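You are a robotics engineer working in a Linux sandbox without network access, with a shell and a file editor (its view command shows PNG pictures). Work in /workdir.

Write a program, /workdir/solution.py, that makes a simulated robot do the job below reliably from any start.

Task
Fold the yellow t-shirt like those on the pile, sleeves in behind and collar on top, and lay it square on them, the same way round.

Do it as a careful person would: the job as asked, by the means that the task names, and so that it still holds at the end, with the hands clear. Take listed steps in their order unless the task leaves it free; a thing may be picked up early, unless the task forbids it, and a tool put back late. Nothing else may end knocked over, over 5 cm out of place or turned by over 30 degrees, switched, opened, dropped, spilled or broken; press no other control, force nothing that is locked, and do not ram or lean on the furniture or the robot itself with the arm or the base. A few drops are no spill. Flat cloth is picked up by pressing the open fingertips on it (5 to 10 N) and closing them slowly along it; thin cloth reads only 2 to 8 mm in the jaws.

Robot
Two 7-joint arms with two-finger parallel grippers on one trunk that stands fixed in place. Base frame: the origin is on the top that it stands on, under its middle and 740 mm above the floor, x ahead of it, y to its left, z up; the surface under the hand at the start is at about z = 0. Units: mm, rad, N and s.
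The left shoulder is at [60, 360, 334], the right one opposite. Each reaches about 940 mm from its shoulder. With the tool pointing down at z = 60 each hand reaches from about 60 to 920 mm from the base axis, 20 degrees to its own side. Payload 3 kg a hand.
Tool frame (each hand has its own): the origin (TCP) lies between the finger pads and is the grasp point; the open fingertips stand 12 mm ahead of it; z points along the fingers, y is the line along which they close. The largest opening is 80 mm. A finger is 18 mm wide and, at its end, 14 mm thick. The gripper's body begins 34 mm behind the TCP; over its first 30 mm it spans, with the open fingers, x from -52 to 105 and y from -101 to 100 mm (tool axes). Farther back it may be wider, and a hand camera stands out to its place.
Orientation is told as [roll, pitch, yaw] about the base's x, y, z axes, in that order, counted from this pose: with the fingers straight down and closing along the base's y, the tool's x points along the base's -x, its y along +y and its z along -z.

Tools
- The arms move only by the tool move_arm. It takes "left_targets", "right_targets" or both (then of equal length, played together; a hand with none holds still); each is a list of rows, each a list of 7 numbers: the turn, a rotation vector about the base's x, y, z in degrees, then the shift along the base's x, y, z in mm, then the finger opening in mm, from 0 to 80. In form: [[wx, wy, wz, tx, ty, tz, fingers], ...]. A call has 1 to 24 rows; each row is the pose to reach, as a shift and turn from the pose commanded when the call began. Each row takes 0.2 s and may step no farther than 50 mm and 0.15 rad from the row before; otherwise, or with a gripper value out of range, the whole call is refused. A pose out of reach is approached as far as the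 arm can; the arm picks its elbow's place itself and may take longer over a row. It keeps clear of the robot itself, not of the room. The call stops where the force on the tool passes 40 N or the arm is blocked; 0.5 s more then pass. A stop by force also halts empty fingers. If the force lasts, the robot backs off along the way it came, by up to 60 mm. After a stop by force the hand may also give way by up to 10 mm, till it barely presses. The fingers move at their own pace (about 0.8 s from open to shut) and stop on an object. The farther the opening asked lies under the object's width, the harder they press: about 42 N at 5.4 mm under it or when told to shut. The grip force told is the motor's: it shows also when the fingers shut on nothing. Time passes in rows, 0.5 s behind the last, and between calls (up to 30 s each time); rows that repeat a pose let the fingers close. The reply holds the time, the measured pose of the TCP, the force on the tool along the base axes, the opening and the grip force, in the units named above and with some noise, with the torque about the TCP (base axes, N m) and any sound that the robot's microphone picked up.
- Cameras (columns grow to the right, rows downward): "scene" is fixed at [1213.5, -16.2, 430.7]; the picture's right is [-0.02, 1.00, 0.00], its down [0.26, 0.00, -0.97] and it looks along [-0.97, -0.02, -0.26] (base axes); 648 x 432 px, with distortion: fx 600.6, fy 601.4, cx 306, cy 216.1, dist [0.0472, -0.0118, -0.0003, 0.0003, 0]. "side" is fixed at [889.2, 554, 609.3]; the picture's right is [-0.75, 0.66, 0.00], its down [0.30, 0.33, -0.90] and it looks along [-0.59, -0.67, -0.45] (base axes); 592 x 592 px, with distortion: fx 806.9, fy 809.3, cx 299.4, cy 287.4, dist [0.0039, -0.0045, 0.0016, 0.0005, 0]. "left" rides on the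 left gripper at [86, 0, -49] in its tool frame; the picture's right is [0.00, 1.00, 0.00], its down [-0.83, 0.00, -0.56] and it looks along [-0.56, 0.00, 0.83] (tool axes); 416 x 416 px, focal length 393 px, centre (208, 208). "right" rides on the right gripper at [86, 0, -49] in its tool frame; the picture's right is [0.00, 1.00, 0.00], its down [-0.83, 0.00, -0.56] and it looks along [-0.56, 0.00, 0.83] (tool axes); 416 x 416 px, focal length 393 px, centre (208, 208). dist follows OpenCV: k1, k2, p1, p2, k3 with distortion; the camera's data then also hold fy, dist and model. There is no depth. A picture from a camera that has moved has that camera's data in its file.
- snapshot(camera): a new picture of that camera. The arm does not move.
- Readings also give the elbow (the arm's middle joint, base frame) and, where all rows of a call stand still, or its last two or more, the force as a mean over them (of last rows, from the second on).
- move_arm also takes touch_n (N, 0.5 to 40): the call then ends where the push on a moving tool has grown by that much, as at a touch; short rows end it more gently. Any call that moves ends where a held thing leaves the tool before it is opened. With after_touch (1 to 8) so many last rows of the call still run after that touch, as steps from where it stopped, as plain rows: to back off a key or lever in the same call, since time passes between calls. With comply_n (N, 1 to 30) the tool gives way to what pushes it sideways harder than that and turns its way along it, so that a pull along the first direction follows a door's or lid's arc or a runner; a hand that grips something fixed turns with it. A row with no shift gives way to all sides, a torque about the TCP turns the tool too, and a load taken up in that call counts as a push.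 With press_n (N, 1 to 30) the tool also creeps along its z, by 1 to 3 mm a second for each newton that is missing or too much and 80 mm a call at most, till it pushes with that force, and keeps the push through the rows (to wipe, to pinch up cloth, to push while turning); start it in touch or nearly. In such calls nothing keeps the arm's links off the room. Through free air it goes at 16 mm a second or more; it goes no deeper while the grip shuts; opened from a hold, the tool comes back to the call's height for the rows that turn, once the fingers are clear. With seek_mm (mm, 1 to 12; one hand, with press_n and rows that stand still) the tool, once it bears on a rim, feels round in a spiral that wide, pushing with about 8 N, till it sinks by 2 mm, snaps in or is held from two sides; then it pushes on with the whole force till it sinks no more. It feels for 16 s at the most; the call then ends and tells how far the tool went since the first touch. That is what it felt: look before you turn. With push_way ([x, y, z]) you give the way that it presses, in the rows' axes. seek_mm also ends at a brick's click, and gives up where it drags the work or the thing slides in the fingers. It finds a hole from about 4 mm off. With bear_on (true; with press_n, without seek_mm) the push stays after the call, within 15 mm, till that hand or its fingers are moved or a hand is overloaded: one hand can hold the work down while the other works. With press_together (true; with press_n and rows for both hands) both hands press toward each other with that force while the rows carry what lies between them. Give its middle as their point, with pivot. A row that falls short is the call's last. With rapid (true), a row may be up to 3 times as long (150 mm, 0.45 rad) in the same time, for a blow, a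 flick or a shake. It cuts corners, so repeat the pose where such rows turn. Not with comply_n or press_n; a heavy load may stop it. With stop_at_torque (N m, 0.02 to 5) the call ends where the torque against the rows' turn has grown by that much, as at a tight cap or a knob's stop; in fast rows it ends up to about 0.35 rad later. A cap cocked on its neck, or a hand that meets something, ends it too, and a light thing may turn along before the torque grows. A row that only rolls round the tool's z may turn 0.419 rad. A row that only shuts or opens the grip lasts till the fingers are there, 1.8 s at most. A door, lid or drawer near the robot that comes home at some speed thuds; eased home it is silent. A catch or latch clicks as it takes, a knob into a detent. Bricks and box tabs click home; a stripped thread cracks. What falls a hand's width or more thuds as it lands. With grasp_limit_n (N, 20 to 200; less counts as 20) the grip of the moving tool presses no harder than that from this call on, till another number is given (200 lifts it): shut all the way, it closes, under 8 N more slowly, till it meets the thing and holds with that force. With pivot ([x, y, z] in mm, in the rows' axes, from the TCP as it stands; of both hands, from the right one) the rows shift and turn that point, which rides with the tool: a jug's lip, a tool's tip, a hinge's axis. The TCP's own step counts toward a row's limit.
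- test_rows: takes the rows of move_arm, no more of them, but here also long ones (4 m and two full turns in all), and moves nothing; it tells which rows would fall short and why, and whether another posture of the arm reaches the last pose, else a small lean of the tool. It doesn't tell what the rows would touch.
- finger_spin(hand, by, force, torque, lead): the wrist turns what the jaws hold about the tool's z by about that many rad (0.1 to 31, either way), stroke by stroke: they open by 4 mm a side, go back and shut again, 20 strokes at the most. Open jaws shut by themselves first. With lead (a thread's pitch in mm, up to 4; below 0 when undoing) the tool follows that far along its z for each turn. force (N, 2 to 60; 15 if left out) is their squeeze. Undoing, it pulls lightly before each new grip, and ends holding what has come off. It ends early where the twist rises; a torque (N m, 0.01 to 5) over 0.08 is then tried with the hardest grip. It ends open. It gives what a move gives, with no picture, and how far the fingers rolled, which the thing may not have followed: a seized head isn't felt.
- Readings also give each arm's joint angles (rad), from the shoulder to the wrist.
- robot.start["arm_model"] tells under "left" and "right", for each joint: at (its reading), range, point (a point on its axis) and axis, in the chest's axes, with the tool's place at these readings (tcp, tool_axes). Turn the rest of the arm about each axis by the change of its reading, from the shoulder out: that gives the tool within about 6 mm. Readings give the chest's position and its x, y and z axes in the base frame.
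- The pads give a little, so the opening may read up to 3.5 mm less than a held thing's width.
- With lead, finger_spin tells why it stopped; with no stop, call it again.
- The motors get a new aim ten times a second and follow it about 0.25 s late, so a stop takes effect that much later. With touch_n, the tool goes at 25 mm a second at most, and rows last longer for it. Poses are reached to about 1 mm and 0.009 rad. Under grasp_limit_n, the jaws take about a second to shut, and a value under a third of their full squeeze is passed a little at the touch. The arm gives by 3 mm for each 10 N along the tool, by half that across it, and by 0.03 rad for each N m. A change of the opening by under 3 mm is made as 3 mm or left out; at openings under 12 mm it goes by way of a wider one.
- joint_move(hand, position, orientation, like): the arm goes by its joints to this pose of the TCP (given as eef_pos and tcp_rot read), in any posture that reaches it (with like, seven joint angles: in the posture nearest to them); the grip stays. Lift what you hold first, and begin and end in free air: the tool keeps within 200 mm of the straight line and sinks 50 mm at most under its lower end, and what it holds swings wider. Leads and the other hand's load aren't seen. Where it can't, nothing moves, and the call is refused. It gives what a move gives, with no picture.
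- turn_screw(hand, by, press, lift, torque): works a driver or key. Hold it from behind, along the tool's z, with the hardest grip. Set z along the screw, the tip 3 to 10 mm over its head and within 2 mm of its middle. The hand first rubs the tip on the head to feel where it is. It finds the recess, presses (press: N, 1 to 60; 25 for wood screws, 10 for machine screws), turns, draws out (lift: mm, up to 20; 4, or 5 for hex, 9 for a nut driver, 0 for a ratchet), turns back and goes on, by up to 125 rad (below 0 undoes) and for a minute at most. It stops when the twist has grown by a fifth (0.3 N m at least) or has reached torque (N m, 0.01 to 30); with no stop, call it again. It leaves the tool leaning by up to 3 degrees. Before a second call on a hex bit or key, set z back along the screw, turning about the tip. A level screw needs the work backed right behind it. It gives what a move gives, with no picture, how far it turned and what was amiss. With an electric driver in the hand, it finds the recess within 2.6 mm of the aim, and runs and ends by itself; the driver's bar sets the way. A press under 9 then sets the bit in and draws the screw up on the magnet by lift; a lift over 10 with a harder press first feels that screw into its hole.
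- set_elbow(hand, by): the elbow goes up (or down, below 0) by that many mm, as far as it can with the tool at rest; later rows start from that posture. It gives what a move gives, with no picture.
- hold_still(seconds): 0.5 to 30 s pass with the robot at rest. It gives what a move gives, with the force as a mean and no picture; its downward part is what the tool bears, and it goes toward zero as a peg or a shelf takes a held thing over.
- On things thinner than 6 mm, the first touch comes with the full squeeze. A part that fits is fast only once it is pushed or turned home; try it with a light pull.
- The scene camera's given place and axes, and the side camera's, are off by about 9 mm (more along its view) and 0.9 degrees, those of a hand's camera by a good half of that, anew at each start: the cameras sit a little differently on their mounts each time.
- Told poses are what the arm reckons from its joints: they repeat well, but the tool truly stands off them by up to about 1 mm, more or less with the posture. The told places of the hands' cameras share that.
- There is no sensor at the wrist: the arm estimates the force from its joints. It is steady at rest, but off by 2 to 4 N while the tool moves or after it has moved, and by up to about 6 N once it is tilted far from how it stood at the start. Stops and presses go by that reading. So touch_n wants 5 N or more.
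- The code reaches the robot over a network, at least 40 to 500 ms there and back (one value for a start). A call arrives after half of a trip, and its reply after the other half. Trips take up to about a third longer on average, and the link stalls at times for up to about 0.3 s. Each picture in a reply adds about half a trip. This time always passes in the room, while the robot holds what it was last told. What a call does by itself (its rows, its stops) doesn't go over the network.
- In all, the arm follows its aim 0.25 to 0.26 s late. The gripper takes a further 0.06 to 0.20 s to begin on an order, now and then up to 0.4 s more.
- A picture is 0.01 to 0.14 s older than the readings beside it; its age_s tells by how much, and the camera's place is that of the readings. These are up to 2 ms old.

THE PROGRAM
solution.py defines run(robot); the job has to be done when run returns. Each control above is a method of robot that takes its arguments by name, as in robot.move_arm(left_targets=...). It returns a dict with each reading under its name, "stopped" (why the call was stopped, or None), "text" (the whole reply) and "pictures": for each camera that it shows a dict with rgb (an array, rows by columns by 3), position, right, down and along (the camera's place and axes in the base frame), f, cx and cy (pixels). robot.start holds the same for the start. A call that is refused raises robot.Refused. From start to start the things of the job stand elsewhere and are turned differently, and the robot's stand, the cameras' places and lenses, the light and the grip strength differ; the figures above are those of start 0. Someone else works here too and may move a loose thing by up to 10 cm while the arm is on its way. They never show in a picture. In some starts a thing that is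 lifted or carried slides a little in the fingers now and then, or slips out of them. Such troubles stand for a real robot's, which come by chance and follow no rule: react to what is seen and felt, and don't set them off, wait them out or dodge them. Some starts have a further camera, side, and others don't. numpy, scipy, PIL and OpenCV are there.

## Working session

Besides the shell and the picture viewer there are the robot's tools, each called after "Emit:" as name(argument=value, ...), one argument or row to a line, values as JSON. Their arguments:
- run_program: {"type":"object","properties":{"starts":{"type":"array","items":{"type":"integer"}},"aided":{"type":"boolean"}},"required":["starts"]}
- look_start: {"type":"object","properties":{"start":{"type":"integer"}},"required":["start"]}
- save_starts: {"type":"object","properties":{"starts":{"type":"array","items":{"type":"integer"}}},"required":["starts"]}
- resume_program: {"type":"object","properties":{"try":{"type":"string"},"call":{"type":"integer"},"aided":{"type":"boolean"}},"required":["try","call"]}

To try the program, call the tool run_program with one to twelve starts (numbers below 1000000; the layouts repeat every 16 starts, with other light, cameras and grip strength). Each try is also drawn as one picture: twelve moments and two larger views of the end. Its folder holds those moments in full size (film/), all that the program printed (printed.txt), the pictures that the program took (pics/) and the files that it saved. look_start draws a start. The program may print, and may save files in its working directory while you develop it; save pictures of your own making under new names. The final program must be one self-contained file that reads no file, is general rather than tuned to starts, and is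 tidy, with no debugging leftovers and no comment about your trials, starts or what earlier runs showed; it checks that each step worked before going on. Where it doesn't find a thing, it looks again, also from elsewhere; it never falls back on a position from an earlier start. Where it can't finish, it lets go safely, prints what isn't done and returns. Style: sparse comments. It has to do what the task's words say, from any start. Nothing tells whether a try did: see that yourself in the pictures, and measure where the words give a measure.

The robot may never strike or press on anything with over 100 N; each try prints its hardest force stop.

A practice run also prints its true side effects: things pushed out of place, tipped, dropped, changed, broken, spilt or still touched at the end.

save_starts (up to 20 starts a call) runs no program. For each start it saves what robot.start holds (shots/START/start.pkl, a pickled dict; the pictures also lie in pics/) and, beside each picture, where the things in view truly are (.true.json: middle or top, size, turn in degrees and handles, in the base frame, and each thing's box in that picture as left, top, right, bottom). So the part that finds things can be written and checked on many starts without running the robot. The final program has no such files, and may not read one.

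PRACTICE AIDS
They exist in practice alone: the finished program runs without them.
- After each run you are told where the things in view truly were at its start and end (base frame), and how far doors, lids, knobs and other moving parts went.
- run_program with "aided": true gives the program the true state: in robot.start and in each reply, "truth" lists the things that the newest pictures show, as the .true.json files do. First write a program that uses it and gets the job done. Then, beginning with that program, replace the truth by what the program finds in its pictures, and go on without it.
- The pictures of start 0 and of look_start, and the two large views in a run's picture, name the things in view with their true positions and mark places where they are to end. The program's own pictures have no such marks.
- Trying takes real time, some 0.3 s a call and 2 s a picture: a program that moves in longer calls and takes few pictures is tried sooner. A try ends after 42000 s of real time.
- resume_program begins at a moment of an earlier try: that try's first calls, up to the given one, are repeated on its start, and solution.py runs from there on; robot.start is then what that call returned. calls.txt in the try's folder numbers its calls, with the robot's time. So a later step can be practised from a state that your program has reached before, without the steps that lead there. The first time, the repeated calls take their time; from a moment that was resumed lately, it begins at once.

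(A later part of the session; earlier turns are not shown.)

```bash
cd /workdir && c() { cut -c1-210 | sed 's/  */ /g'; }; echo == 3; grep -B9 -A36 -m1 "STOP" runs/016_start3/log.txt | c; echo == 15; grep -B10 -A6 -m1 "MOVE FAILED" runs/016_start15/log.txt | c; for s in 1 2 5; do echo == $s; grep -B14 "PERFORMED False" runs/016_start$s/log.txt | grep -A2 -E "move_arm [0-9]+ [78] " | c; done
```

```text
== 3
#129 move_arm 3 8 lay_on_pile/perform/settle t=299.0 (36s) left joints allow a turn about the tool's z of: [3.316, -0.698] right joints allow a turn about the tool's z of: [2.793, -4.538]
 l [360.7, 100.7, 19.6] [ 7. -4. -116.] F [0.3, 0.2, -0.2] op 62.1 q [ 0.6 0.39 0.16 2.74 0.29 -0.13 -1.56]
 r [297.3, -29.9, 21.5] [-7. -6. 64.] F [-0.4, 1.2, 1.4] op 62.1 q [ 1.18 0.4 -0.33 2.66 -0.79 -0.05 0.56]
#130 move_arm 3 8 lay_on_pile/perform/settle t=300.4 (43s) left joints allow a turn about the tool's z of: [3.316, -0.698] right joints allow a turn about the tool's z of: [2.793, -4.538]
 l [360.5, 100.6, 17.9] [ 6. -4. -116.] F [0.1, 0.0, 7.2] op 62.1 q [ 0.6 0.39 0.15 2.73 0.28 -0.11 -1.56]
 r [296.5, -29.5, 18.4] [-7. -6. 64.] F [1.6, 0.5, 3.2] op 62.1 q [ 1.16 0.42 -0.31 2.65 -0.79 -0.05 0.55]
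#131 move_arm 3 8 lay_on_pile/perform/settle t=301.8 (47s) left joints allow a turn about the tool's z of: [3.491, -0.698] right joints allow a turn about the tool's z of: [2.793, -4.538]
 l [360.6, 100.9, 18.1] [ 7. -3. -115.] F [-0.6, -0.9, 7.8] op 62.1 q [ 0.63 0.39 0.14 2.73 0.3 -0.12 -1.55]
 r [296.5, -29.6, 18.5] [-7. -6. 64.] F [-1.0, 0.4, 8.1] op 62.1 q [ 1.15 0.41 -0.3 2.65 -0.78 -0.04 0.55]
#132 move_arm 14 8 lay_on_pile/perform t=305.4 (117s) STOP stopped in row 14 (left hand): the force on the tool passed its limit at 49 N (the readings are from after the stop); the commanded pose is now the mea
 l [382.5, 91.0, 17.6] [ 14. -4. -116.] F [-0.5, 1.8, 1.3] op 7.3 q [ 0.57 0.46 0.17 2.71 0.26 -0.3 -1.55]
 r [320.1, -39.4, 19.5] [-14. -6. 64.] F [0.5, 1.6, 4.8] op 6.3 q [ 1.48 0.48 -0.63 2.63 -0.84 -0.07 0.66]
MOVE FAILED lay_on_pile/perform
#133 move_arm 3 8 lay_on_pile/perform/settle t=306.8 (50s) left joints allow a turn about the tool's z of: [3.665, -0.873] right joints allow a turn about the tool's z of: [2.793, -4.712]
 l [383.3, 90.7, 17.1] [ 14. -4. -116.] F [-1.7, 2.6, 4.7] op 7.3 q [ 0.57 0.46 0.17 2.71 0.26 -0.29 -1.55]
 r [320.0, -40.3, 19.2] [-14. -6. 64.] F [1.6, 2.5, 6.4] op 6.3 q [ 1.47 0.48 -0.62 2.64 -0.84 -0.08 0.66]
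#134 move_arm 2 8 lay_on_pile/perform t=308.0 (43s) left joints allow a turn about the tool's z of: [3.491, -0.698] right joints allow a turn about the tool's z of: [2.793, -4.712]
 l [383.5, 90.6, 17.2] [ 15. -4. -115.] F [-3.5, 5.5, 9.6] op 7.3 q [ 0.58 0.47 0.17 2.71 0.26 -0.31 -1.54]
 r [320.0, -41.1, 18.8] [-15. -6. 64.] F [1.1, 3.5, 7.1] op 6.3 q [ 1.5 0.48 -0.63 2.63 -0.84 -0.05 0.67]
#135 move_arm 24 lay_on_pile/perform t=314.1 (127s) left joints allow a turn about the tool's z of: [2.967, -0.698] right joints allow a turn about the tool's z of: [2.618, -4.014]
 l [499.5, 221.0, 218.9] [ 29. 1. -110.] F [0.2, 1.1, -1.1] op 7.0 q [ 0.31 -0.16 -0. 2.81 0. -0.02 -1.63]
 r [440.5, 87.9, 220.3] [-26. -11. 69.] F [1.3, 1.4, 0.4] op 6.1 q [ 1.59 0.22 -0.69 2.25 -0.55 0.48 0.23]
#136 move_arm 13 lay_on_pile/perform t=317.5 (61s) left joints allow a turn about the tool's z of: [2.269, -4.887] right joints allow a turn about the tool's z of: [2.269, -4.014]
 l [502.1, 361.8, 222.1] [ 30. -12. -116.] F [0.7, 1.0, -1.5] op 7.0 q [ 0.89 -0.39 -0.99 2.76 0.43 0.28 -2.49]
 r [443.7, 224.4, 221.4] [-32. -11. 70.] F [1.6, 1.8, 0.6] op 6.1 q [ 1.58 0.55 -0.58 1.8 -0.4 0.64 0.23]
#139 move_arm 24 lay_on_pile/perform t=323.8 (136s) right hand out of reach, approached as far as the arm can: row 22 (row 22: the arm would meet the robot's body; short by 6.0 mm and 0.017 rad) left joints a
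 l [319.0, 443.1, 72.8] [ 2. -10. -113.] F [0.9, 1.5, -0.9] op 37.7 q [ 1.59 0.16 -1.76 2.98 0.92 0.42 -3.03]
 r [262.9, 300.6, 73.8] [-3. -6. 67.] F [2.0, 0.3, 0.1] op 38.1 q [ 1.39 0.74 -0.12 1.71 0.01 0.59 0.13]
MOVE FAILED lay_on_pile/perform
#140 move_arm 8 lay_on_pile/perform/lift t=325.2 (5s) right hand out of reach, approached as far as the arm can: row 3 (row 3: the arm would meet the other arm; short by 11.0 mm and 0.07 rad) left joints allo
 l [319.6, 443.0, 143.3] [ 2. -13. -113.] F [0.3, 0.6, -1.5] op 37.7 q [ 1.88 0.64 -2.08 2.96 0.97 0.96 -3.06]
 r [263.8, 299.1, 132.5] [ 0. -11. 68.] F [1.0, -0.1, -0.6] op 38.1 q [ 1.34 0.6 -0.07 1.82 0.05 0.53 0.05]
MOVE FAILED lay_on_pile/perform/lift
#141 move_arm 16 lay_on_pile/perform/lift t=329.4 (3s) left joints allow a turn about the tool's z of: [0.698, -5.76] right joints allow a turn about the tool's z of: [2.967, -4.363]
 l [340.0, 443.6, 311.2] [ 5. -12. -127.] F [-0.3, 1.1, -0.5] op 37.7 q [ 1.95 0.94 -2.46 2.72 0.65 1.49 -3.15]
 r [338.2, -231.8, 310.9] [ 8. -8. 28.] F [1.7, 0.8, 0.8] op 38.1 q [ 0.73 -0.92 -0.38 2.9 -0.19 0.99 0.07]
#142 move_arm 1 lay_on_pile/perform/lift t=330.4 (1s) left joints allow a turn about the tool's z of: [0.698, -5.76] right joints allow a turn about the tool's z of: [2.967, -4.363]
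 l [341.0, 443.5, 311.8] [ 5. -12. -127.] F [-0.4, 0.9, -0.5] op 37.7 q [ 1.95 0.94 -2.45 2.72 0.65 1.49 -3.14]
 r [340.1, -231.8, 312.3] [ 8. -8. 28.] F [1.9, 1.6, -0.1] op 38.1 q [ 0.73 -0.92 -0.38 2.89 -0.19 1. 0.07]
PERFORMED True
#145 move_arm 1 square_up t=339.4 (1s) left joints allow a turn about the tool's z of: [3.142, -2.618]
 l [429.3, 288.6, 369.8] [ -0. 34. -52.] F [-0.74, 0.46, -1.86] op 80.1 q [ 0.38 -0.23 -0.02 2.2 -0.3 1.69 -0.49]
FOUND 11 yellow square_up call 146
PACKET [409. 322.] 159.1 [194. 176.] rel pile [-7. -2.] 1.9
#149 move_arm 6 square_up/slide t=344.6 (12s) left joints allow a turn about the tool's z of: [3.665, -3.665]
 l [409.1, 321.7, 68.8] [ -0. 0. -50.] F [-0.3, 0.1, 0.4] op 80.1 q [ 0.13 0.1 -0.01 2.86 0.02 0.18 -0.78]
== 15
 r [559.6, -43.0, 16.2] [ 3. -11. 147.] F [1.13, -2.25, 8.56] op 38.5 q [ 0.4 0.71 0.14 1.91 0.08 0.67 -2.13]
#106 move_arm 9 8 fold_in_half/perform t=251.3 (61s) left joints allow a turn about the tool's z of: [4.712, -2.967] right joints allow a turn about the tool's z of: [4.712, -2.094]
 l [425.1, 21.9, 15.3] [ -6. -11. -32.] F [-0.3, 4.9, 8.4] op 4.6 q [ 0.58 0.53 0.16 2.47 0.09 -0.05 0.05]
 r [552.5, -55.4, 16.7] [ 6. -11. 147.] F [2.2, 0.5, 6.0] op 6.1 q [ 0.39 0.7 0.14 1.92 0.06 0.71 -2.13]
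#107 move_arm 20 fold_in_half/perform t=256.2 (122s) left joints allow a turn about the tool's z of: [5.061, -1.396] right joints allow a turn about the tool's z of: [5.585, -0.873]
 l [260.2, -238.8, 33.0] [ 14. -5. -32.] F [-0.3, 0.0, 1.2] op 4.5 q [ 1.35 0.75 -0.06 1.77 -0.3 0.75 0.98]
 r [383.4, -319.9, 32.5] [-12. -10. 148.] F [0.1, 1.5, 1.2] op 3.0 q [ 0.04 0.24 0.15 2.78 1.17 0.26 -3.54]
#108 move_arm 7 fold_in_half/perform t=258.4 (61s) left hand out of reach, approached as far as the arm can: row 6 (row 6: the arm would meet the robot's body; short by 6.0 mm and 0.017 rad) left joints allow
 l [235.7, -278.3, 28.7] [ -1. -8. -32.] F [0.2, 1.4, -0.1] op 30.1 q [ 1.27 0.76 0.03 1.82 -0.25 0.46 0.95]
 r [355.8, -365.7, 28.3] [ -0. -10. 148.] F [-0.2, -0.4, -1.3] op 30.0 q [ 0.22 0.21 -0.14 2.87 0.6 0.25 -3.1 ]
MOVE FAILED fold_in_half/perform
#109 move_arm 6 fold_in_half/perform/lift t=261.7 (53s) left joints allow a turn about the tool's z of: [5.061, -0.873] right joints allow a turn about the tool's z of: [3.491, -1.571]
 l [235.3, -277.4, 252.1] [ -4. -13. -32.] F [-0.7, 0.3, -0.9] op 30.1 q [ 0.33 0.67 1.16 1.85 -0.91 0.95 1.29]
 r [355.6, -366.7, 251.8] [ -3. -14. 148.] F [0.9, 0.3, -1.0] op 30.0 q [ 0.11 -0.6 -0.23 2.83 0.04 1.09 -2.66]
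#110 move_arm 15 fold_in_half/perform/lift t=266.2 (3s) left joints allow a turn about the tool's z of: [5.061, -1.396] right joints allow a turn about the tool's z of: [5.76, -1.92]
 l [339.0, 231.5, 312.3] [-12. -7. 9.] F [-0.1, -0.9, -1.0] op 30.1 q [-1.83 1.36 2.27 2.87 -0.89 1.31 1.26]
 r [355.8, -366.5, 311.8] [ -3. -14. 148.] F [1.1, -1.4, -1.5] op 30.0 q [ 0.11 -0.68 -0.22 2.72 0.04 1.28 -2.64]
== 1
#96 move_arm 9 8 fold_in_half/perform t=189.7 (48s) left joints allow a turn about the tool's z of: [2.269, -2.793] right joints allow a turn about the tool's z of: [0.698, -3.84]
 l [557.1, -158.9, 16.9] [ -6. -11. -133.] F [2.3, -2.0, 6.7] op 4.0 q [ 0.68 1.02 0.13 1.3 0.09 0.92 -1.64]
 r [456.0, -264.3, 15.9] [ 5. 1. 47.] F [1.7, -1.3, 7.7] op 0.0 q [ 0.03 0.39 0.17 2.61 -0.04 0.22 -0.59]
== 2
#73 move_arm 7 7 fold_sides/perform t=169.2 (37s) left joints allow a turn about the tool's z of: [5.934, -0.698] right joints allow a turn about the tool's z of: [2.269, -4.538]
 l [364.8, -265.0, 14.8] [ 0. -2. 40.] F [1.7, -3.7, 6.6] op 0.0 q [ 1.12 0.91 0. 1.54 -0.07 0.71 1.87]
 r [616.5, -161.1, 14.3] [ 3. -0. 8.] F [-0.1, -2.9, 8.0] op 2.4 q [0.34 0.67 0. 2.03 0.13 0.43 0.09]
--
#123 move_arm 9 8 fold_in_half/perform t=287.7 (64s) left joints allow a turn about the tool's z of: [2.618, -3.665] right joints allow a turn about the tool's z of: [2.793, -3.84]
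 l [590.8, -97.5, 16.3] [ -5. -6. -125.] F [3.7, -2.7, 7.6] op 4.6 q [ 0.29 1.04 0.51 1.41 -0.44 0.9 -1.29]
 r [507.3, -214.4, 16.3] [ 4. 3. 55.] F [2.5, -1.4, 7.3] op 0.0 q [-0.17 0.53 0.4 2.38 -0.5 0.39 -0.3 ]
== 5
#115 move_arm 14 8 lay_on_pile/perform t=263.6 (125s) left joints allow a turn about the tool's z of: [2.967, -1.571] right joints allow a turn about the tool's z of: [4.014, -3.491]
 l [408.5, -85.0, 20.7] [ -15. -12. -111.] F [2.9, 2.1, 8.2] op 7.0 q [ 0.45 0.7 0.4 2.01 0.06 0.64 -1.24]
 r [354.1, -228.6, 17.7] [ 16. -12. 65.] F [2.6, 0.3, 6.4] op 4.4 q [-0.46 0.4 0.76 2.82 0.6 0.14 -1.5 ]
```

```bash
cd /workdir && python3 dev/sv.py 016 1,2,5,13 fold_in,lay_ 300 last; ls runs/016_start1/pics | tail -22 | grep png
```

```text
172_right.png
174_right.png
179_left.png
180_right.png
190_left.png
191_right.png
200_right.png
204_left.png
208_right.png
211_left.png
214_right.png
```

View /workdir/view/a.png

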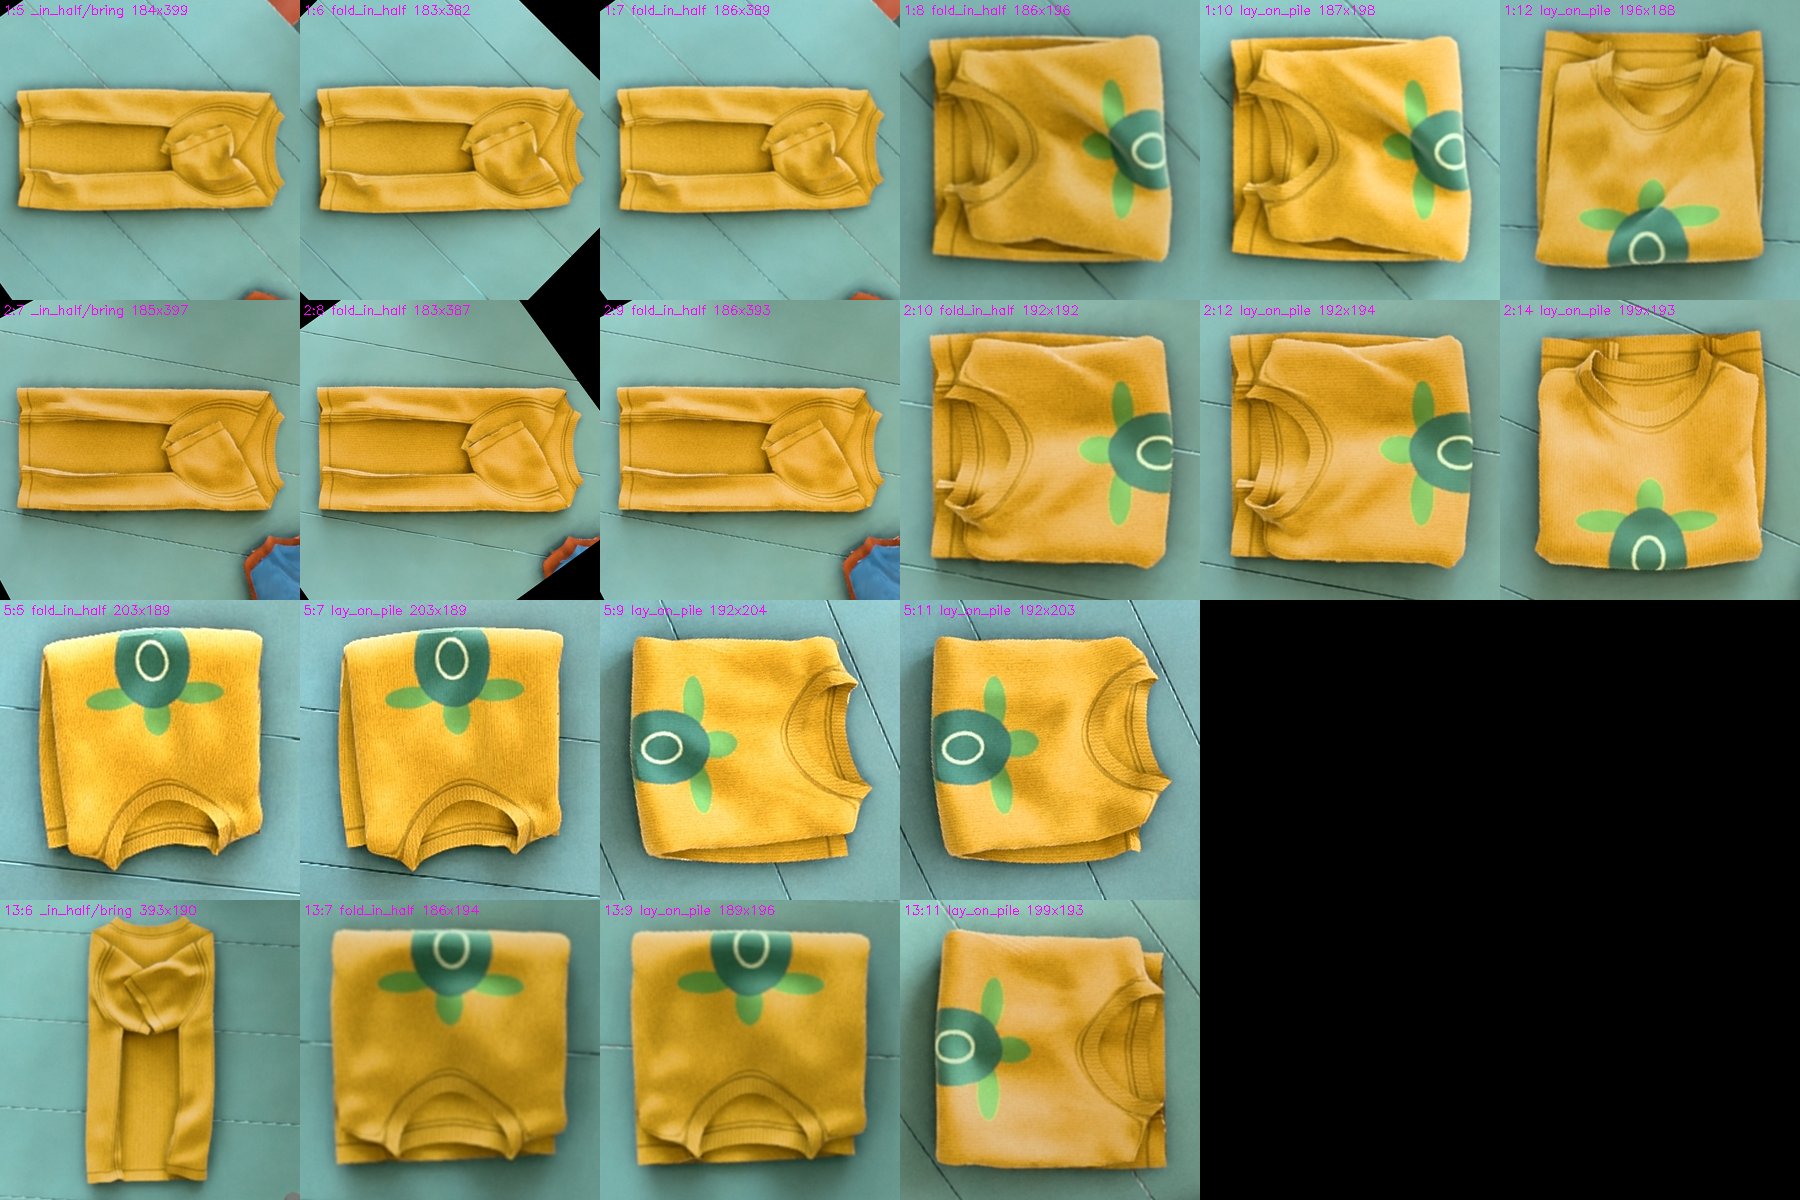

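```bash
cd /workdir && wc -l src/*.py && cat mk.sh && cat src/a_geometry.py src/b_planner.py
```

```text
  100 src/a_geometry.py
  205 src/b_planner.py
  143 src/c_driver.py
  152 src/d_vision.py
  135 src/e_moves.py
  276 src/f_job.py
 1011 total
#!/bin/bash
cd /workdir; cat src/*.py "$@" > solution.py; python3 -m py_compile solution.py
"""Folds the yellow t-shirt and lays it on the pile.

Both sides are folded onto the back, the collar end is folded down over the hem, and
the packet is carried to the pile by its collar end. Lengths are mm, angles degrees.
"""
import itertools
from collections import namedtuple

import cv2
import numpy as np
from scipy.optimize import least_squares
from scipy.spatial.transform import Rotation

HANDS = ("left", "right")
UP = np.array([0.0, 0.0, 1.0])
DOWNWARD = np.diag([-1.0, 1.0, -1.0])
TIP = 12.0
OPEN = 80.0


class Trouble(Exception):
    """A step could not be done."""


def heading(angle):
    return np.array([np.cos(np.radians(angle)), np.sin(np.radians(angle)), 0.0])


def bearing(vector):
    return float(np.degrees(np.arctan2(vector[1], vector[0])))


def wrapped(angle):
    return (angle + 180.0) % 360.0 - 180.0


def turned(rot, axis, angle):
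    return Rotation.from_rotvec(axis * np.radians(angle)).as_matrix() @ rot


def upright(yaw):
    return turned(DOWNWARD, UP, yaw)


def leaned(rot, way, angle):
    """Tips the wrist toward the bearing `way`."""
    return turned(rot, heading(way + 90), angle)


def steps(count):
    return np.arange(1, count + 1) / count


def other(hand):
    return HANDS[hand == "left"]


class Frame:
    """A place on the table: u runs along yaw, v to the left of it."""

    def __init__(self, origin, yaw):
        self.origin = np.array([origin[0], origin[1], 0.0])
        self.yaw = float(yaw)
        self.axes = np.array([heading(yaw), heading(yaw + 90)])

    def at(self, u, v=0.0, z=0.0):
        return self.origin + u * self.axes[0] + v * self.axes[1] + z * UP

    def world(self, points):
        return self.origin[:2] + np.asarray(points) @ self.axes[:, :2]

    def local(self, points):
        return (np.asarray(points)[..., :2] - self.origin[:2]) @ self.axes[:, :2].T

    def moved(self, u, v=0.0):
        return Frame(self.at(u, v), self.yaw)

    def toward(self, goal, part):
        return Frame(self.origin + (goal.origin - self.origin) * part, self.yaw + (goal.yaw - self.yaw) * part)


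class Box(namedtuple("Box", "frame half top")):
    def distance(self, points):
        """Signed distance in plan, negative inside."""
        excess = np.abs(self.frame.local(points)) - self.half
        return np.linalg.norm(np.maximum(excess, 0), axis=-1) + np.minimum(excess.max(-1), 0)


class Cloth(namedtuple("Cloth", "frame outline")):
    """The shirt as it was seen, with its outline in its own frame."""

    def border(self, stride=1):
        return self.frame.world(self.outline[::stride])

    def edge(self, u, v, normal):
        """Where the outline really runs near (u, v), sought along the bearing out of it."""
        probe = Frame((u, v), normal)
        along, across = probe.local(self.outline).T
        near = along[(np.abs(across) < 3) & (np.abs(along) < 30)]
        return probe.at(near.max() if len(near) else 0)[:2]


# Arm model and planning

# give: how far the fingertips may stray in plan, and the tool turn about its x, y and z
Goal = namedtuple("Goal", "tip rot grip give")
EXACT = (1.0, 2.0, 5.0, 3.0)
LOOSE = (1.0, 15.0, 12.0, 6.0)
SWEEP = (5.0, 8.0, 12.0, 8.0)
FADING = (22.0, 10.0, 12.0, 8.0)
LEVEL = (2.0, 0.5, 5.0, 3.0)
FREE = (20.0, 12.0, 12.0, 500.0)
HOVER = 240.0
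CHAIR_TOP = 230.0
UPPER_ARM, WRIST = 10, 21


class Arm:
    """Kinematics of one arm, with its links covered by balls."""

    def __init__(self, start, hand):
        model = start["arm_model"][hand]
        chest, axes = np.array(start["chest position"], float), np.array(start["chest axes"], float)
        self.zero = np.array(model["at"])
        self.low, self.high = np.array(model["range"]).T + [[0.12], [-0.12]]
        self.low[3], self.high[3], self.high[5] = 0.62, self.high[3] + 0.06, 2.7
        self.point = np.array(model["point"]) @ axes + chest
        self.axis = np.array(model["axis"]) @ axes
        self.axis /= np.linalg.norm(self.axis, axis=1)[:, None]
        self.tool = Rotation.from_matrix((np.array(model["tool_axes"]) @ axes).T).as_matrix()
        self.cross = np.array([np.cross(np.eye(3), axis) for axis in self.axis])
        self.cross2 = self.cross @ self.cross
        self.shoulder, upper, elbow, wrist = self.point[[0, 2, 3, 4]]
        self.mirror = -np.sign(self.shoulder[1])
        inward = self.axis * self.mirror
        up = (upper - self.shoulder) / np.linalg.norm(upper - self.shoulder)
        back = self.axis[4] * np.sign(self.axis[4] @ (elbow - wrist))
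        tcp = np.array(model["tcp"]) @ axes + chest
        balls = [(0, self.shoulder - UP * h, r) for h, r in ((300, 88), (220, 72), (140, 65), (70, 68))]
        balls += [(0, self.shoulder + inward[1] * k, 60) for k in (-72, 0, 72)]
        balls += [(1, self.shoulder + up * h + inward[1] * k, 60) for h, k in ((70, 45), (150, 0), (220, 0))]
        balls += [(2, elbow + inward[3] * k, 58) for k in (-55, 0, 55)]
        balls += [(3, wrist + back * 320 - inward[3] * 25, 58)]
        balls += [(4, wrist + back * h + inward[5] * k, r) for h, k, r in (
            (260, 0, 58), (200, 12, 58), (150, 55, 44), (100, 82, 36), (50, 88, 40), (0, 80, 53), (0, 0, 56))]
        balls += [(6, tcp + self.tool @ ball[:3], ball[3]) for ball in (
            (0, 0, -245, 48), (0, 0, -195, 48), (0, 0, -140, 48), (0, -62, -125, 30), (0, 62, -125, 30),
            (0, -72, -70, 35), (0, -24, -70, 35), (0, 24, -70, 35), (0, 72, -70, 35),
            (0, -90, -45, 13), (0, 90, -45, 13), (-37, -85, -49, 18), (-37, 85, -49, 18), (-30, 0, -57, 24),
            (86, 0, -51, 24), (48, 0, -72, 18))]
        self.link, self.ball, self.radius = map(np.array, zip(*balls))
        self.tip = tcp + self.tool[:, 2] * TIP

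    def pose(self, joints):
        """Fingertip, tool axes and ball centres for rows of joint angles."""
        change = (joints - self.zero)[..., None, None]
        turns = np.eye(3) + np.sin(change) * self.cross + (1 - np.cos(change)) * self.cross2
        shifts = np.empty(joints.shape + (3,))
        rot, shift = np.eye(3), np.zeros(3)
        for i in range(7):
            pivot = rot @ self.point[i] + shift
            rot = rot @ turns[:, i]
            shift = pivot - rot @ self.point[i]
            turns[:, i], shifts[:, i] = rot, shift
        balls = (turns[:, self.link] @ self.ball[..., None])[..., 0] + shifts[:, self.link]
        return rot @ self.tip + shift, rot @ self.tool, balls

    def idle_way(self, joints):
        """The joint motion that leaves the tool where it is."""
        tip, rot, _ = self.pose(joints + np.vstack([np.zeros(7), 1e-4 * np.eye(7)]))
        return np.linalg.svd(np.c_[(tip[1:] - tip[0]) / 1000, (rot[1:] - rot[0]).reshape(7, 9)].T)[2][-1]

    def swivel(self, balls):
        """How far the elbow stands outward of the upright plane through shoulder and wrist."""
        elbow, wrist = balls[:, UPPER_ARM + 1] - self.shoulder, balls[:, WRIST - 1] - self.shoulder
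        return self.mirror * (elbow[:, 0] * wrist[:, 1] - elbow[:, 1] * wrist[:, 0]) / np.hypot(*wrist.T[:2])

    def guess(self, goal):
        way = bearing(goal.tip - 200 * goal.rot[:, 2] - self.shoulder)
        roll = self.mirror * (way - bearing(goal.rot[:, 1]) + 90)
        return np.radians([self.mirror * way, 15, 0, 125, 0, 40, wrapped(roll + 45) - 45])


def short_of(gap, wanted, scale):
    return np.maximum(wanted - gap, 0) / scale


class Planner:
    """Bends rows of goals so that the arms reach them and keep clear of everything."""

    def __init__(self, start):
        self.arms = {hand: Arm(start, hand) for hand in HANDS}
        self.table = self.pile = None

    def crowding(self, hand, balls, others):
        radius = self.arms[hand].radius
        gap = np.linalg.norm(balls[:, :, None] - others[:, None], axis=-1) - radius[:, None] - radius
        own = np.linalg.norm(balls[:, WRIST:, None] - balls[:, None, :UPPER_ARM], axis=-1)
        own -= radius[WRIST:, None] + radius[:UPPER_ARM]
        balls, radius = balls[:, UPPER_ARM:], radius[UPPER_ARM:]
        bottom = balls[..., 2] - radius
        mast = np.linalg.norm(balls[..., :2], axis=-1) - radius
        faults = [short_of(gap.min(2), 24, 6), short_of(own.min(2), 25, 6), short_of(bottom, 6, 2),
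                  short_of(np.minimum(mast - 22, np.maximum(mast - 75, bottom - 130)), 22, 6)]
        if self.pile:
            beside = self.pile.distance(balls) - radius
            faults.append(short_of(np.maximum(beside - 10, bottom - self.pile.top), 8, 3))
        if self.table:
            inside = -self.table.distance(balls) - radius
            faults.append(short_of(np.maximum(inside, bottom - CHAIR_TOP), 0, 8))
        return np.hstack(faults)

    def solve(self, row, joints, swivels=None, alone=False):
        """One row, by the least joint motion as the robot does it, or with given elbow swivels."""
        hands, count = list(row), 7 * len(row)
        still = {hand: self.arms[hand].pose(joints[hand][None])[2] for hand in HANDS if hand not in row}
        idle = {hand: self.arms[hand].idle_way(joints[hand]) for hand in hands}

        def faults(batch):
            balls, parts = dict(still), []
            for i, hand in enumerate(hands):
                arm, goal, q = self.arms[hand], row[hand], batch[:, 7 * i:7 * i + 7]
                tip, rot, balls[hand] = arm.pose(q)
                if swivels:
                    posture = (arm.swivel(balls[hand]) - swivels[hand]) / 40
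                else:
                    posture = (q - joints[hand]) @ idle[hand] / 0.004
                parts += [(tip - goal.tip) / (goal.give[0], goal.give[0], 1.0),
                          Rotation.from_matrix(goal.rot.T @ rot).as_rotvec(degrees=True) / goal.give[1:],
                          posture[:, None], short_of(np.minimum(q - arm.low, arm.high - q), 0, 0.02)]
            if not alone:
                parts += [self.crowding(hand, balls[hand], balls[other(hand)]) for hand in hands]
            return np.hstack(parts)

        q = np.concatenate([joints[hand] for hand in hands])
        for _ in range(25 if swivels else 10):
            found = faults(q + np.vstack([np.zeros(count), 1e-5 * np.eye(count)]))
            slope = (found[1:] - found[0]) / 1e-5
            step = np.linalg.solve(slope @ slope.T + 5 * np.eye(count), -slope @ found[0])
            step *= min(1, 0.5 / (np.abs(step).max() + 1e-9))
            tries = q + np.outer((1, 0.5, 0.2, 0.05, 0), step)
            costs = (faults(tries) ** 2).sum(1)
            q, cost = tries[costs.argmin()], costs.min()
            if costs[-1] - cost < 0.02 or cost < 0.01:
                break
        return {**joints, **dict(zip(hands, q.reshape(-1, 7)))}, cost

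    def follow(self, rows, joints, limit=np.inf):
        """The postures along the rows, and the cost of the worst."""
        postures, worst = [], 0.0
        for row in rows:
            joints, cost = self.solve(row, joints)
            postures.append(joints)
            worst = max(worst, cost)
            if worst > limit:
                break
        return postures, worst

    def posture(self, row, joints, swivels=None):
        swivels = swivels or dict.fromkeys(row, 0.0)
        joints = {**joints, **{hand: self.arms[hand].guess(goal) for hand, goal in row.items()}}
        for hand, goal in row.items():
            joints = self.solve({hand: goal._replace(give=(10.0, 2.0, 2.0, 2.0))}, joints, swivels, alone=True)[0]
        return self.solve(row, joints, swivels)

    def jamming(self, row, ahead):
        """Pressed fingers dig in where they rub near their shoulder, the more so away from it."""
        cost = 0.0
        for hand, goal in row.items():
            reach, way = (goal.tip - self.arms[hand].shoulder)[:2], (ahead[hand].tip - goal.tip)[:2]
            outward = reach @ way / np.linalg.norm(reach) / (np.linalg.norm(way) + 1)
            cost += short_of(np.linalg.norm(reach), 380 + 50 * outward, 28) ** 2
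        return cost

    def rehearse(self, rows, joints, limit):
        """Cost of the rows, and the posture above the first row that they are best begun from."""
        best, jamming = None, self.jamming(*rows[:2])
        limit -= jamming
        for swivel in (0, 70) if limit > 0 else ():
            first, cost = self.posture(rows[0], joints, dict.fromkeys(HANDS, swivel))
            if cost < limit:
                cost = max(cost, self.follow(rows[1:], first, limit)[1])
            if cost < limit:
                above, rise_cost = self.follow(rise(rows[0]), first, limit)
                if rise_cost < limit:
                    limit, best = max(cost, rise_cost), above[-1]
            if best and limit < 1.5:
                break
        return (limit + jamming if best else np.inf), best


def rise(row):
    height = HOVER - min(goal.tip[2] for goal in row.values())
    return [{hand: goal._replace(tip=goal.tip + UP * height * t, give=np.maximum(goal.give, LOOSE if t > 0.2 else 0))
             for hand, goal in row.items()} for t in (0.12, 0.3, 0.48, 0.66, 0.84, 1)]


def parting(row):
    """Rows that take each hand over to its own side."""
    ways = {}
    for hand, side in zip(HANDS, (1, -1)):
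        x, y, _ = row[hand].tip
        ways[hand] = (np.clip(x, 340, 520), side * max(side * y, 230), 300) - row[hand].tip
    return [{hand: goal._replace(tip=goal.tip + ways[hand] * t, give=FREE) for hand, goal in row.items()}
            for t in steps(int(max(map(np.linalg.norm, ways.values())) / 36) + 1)]
```

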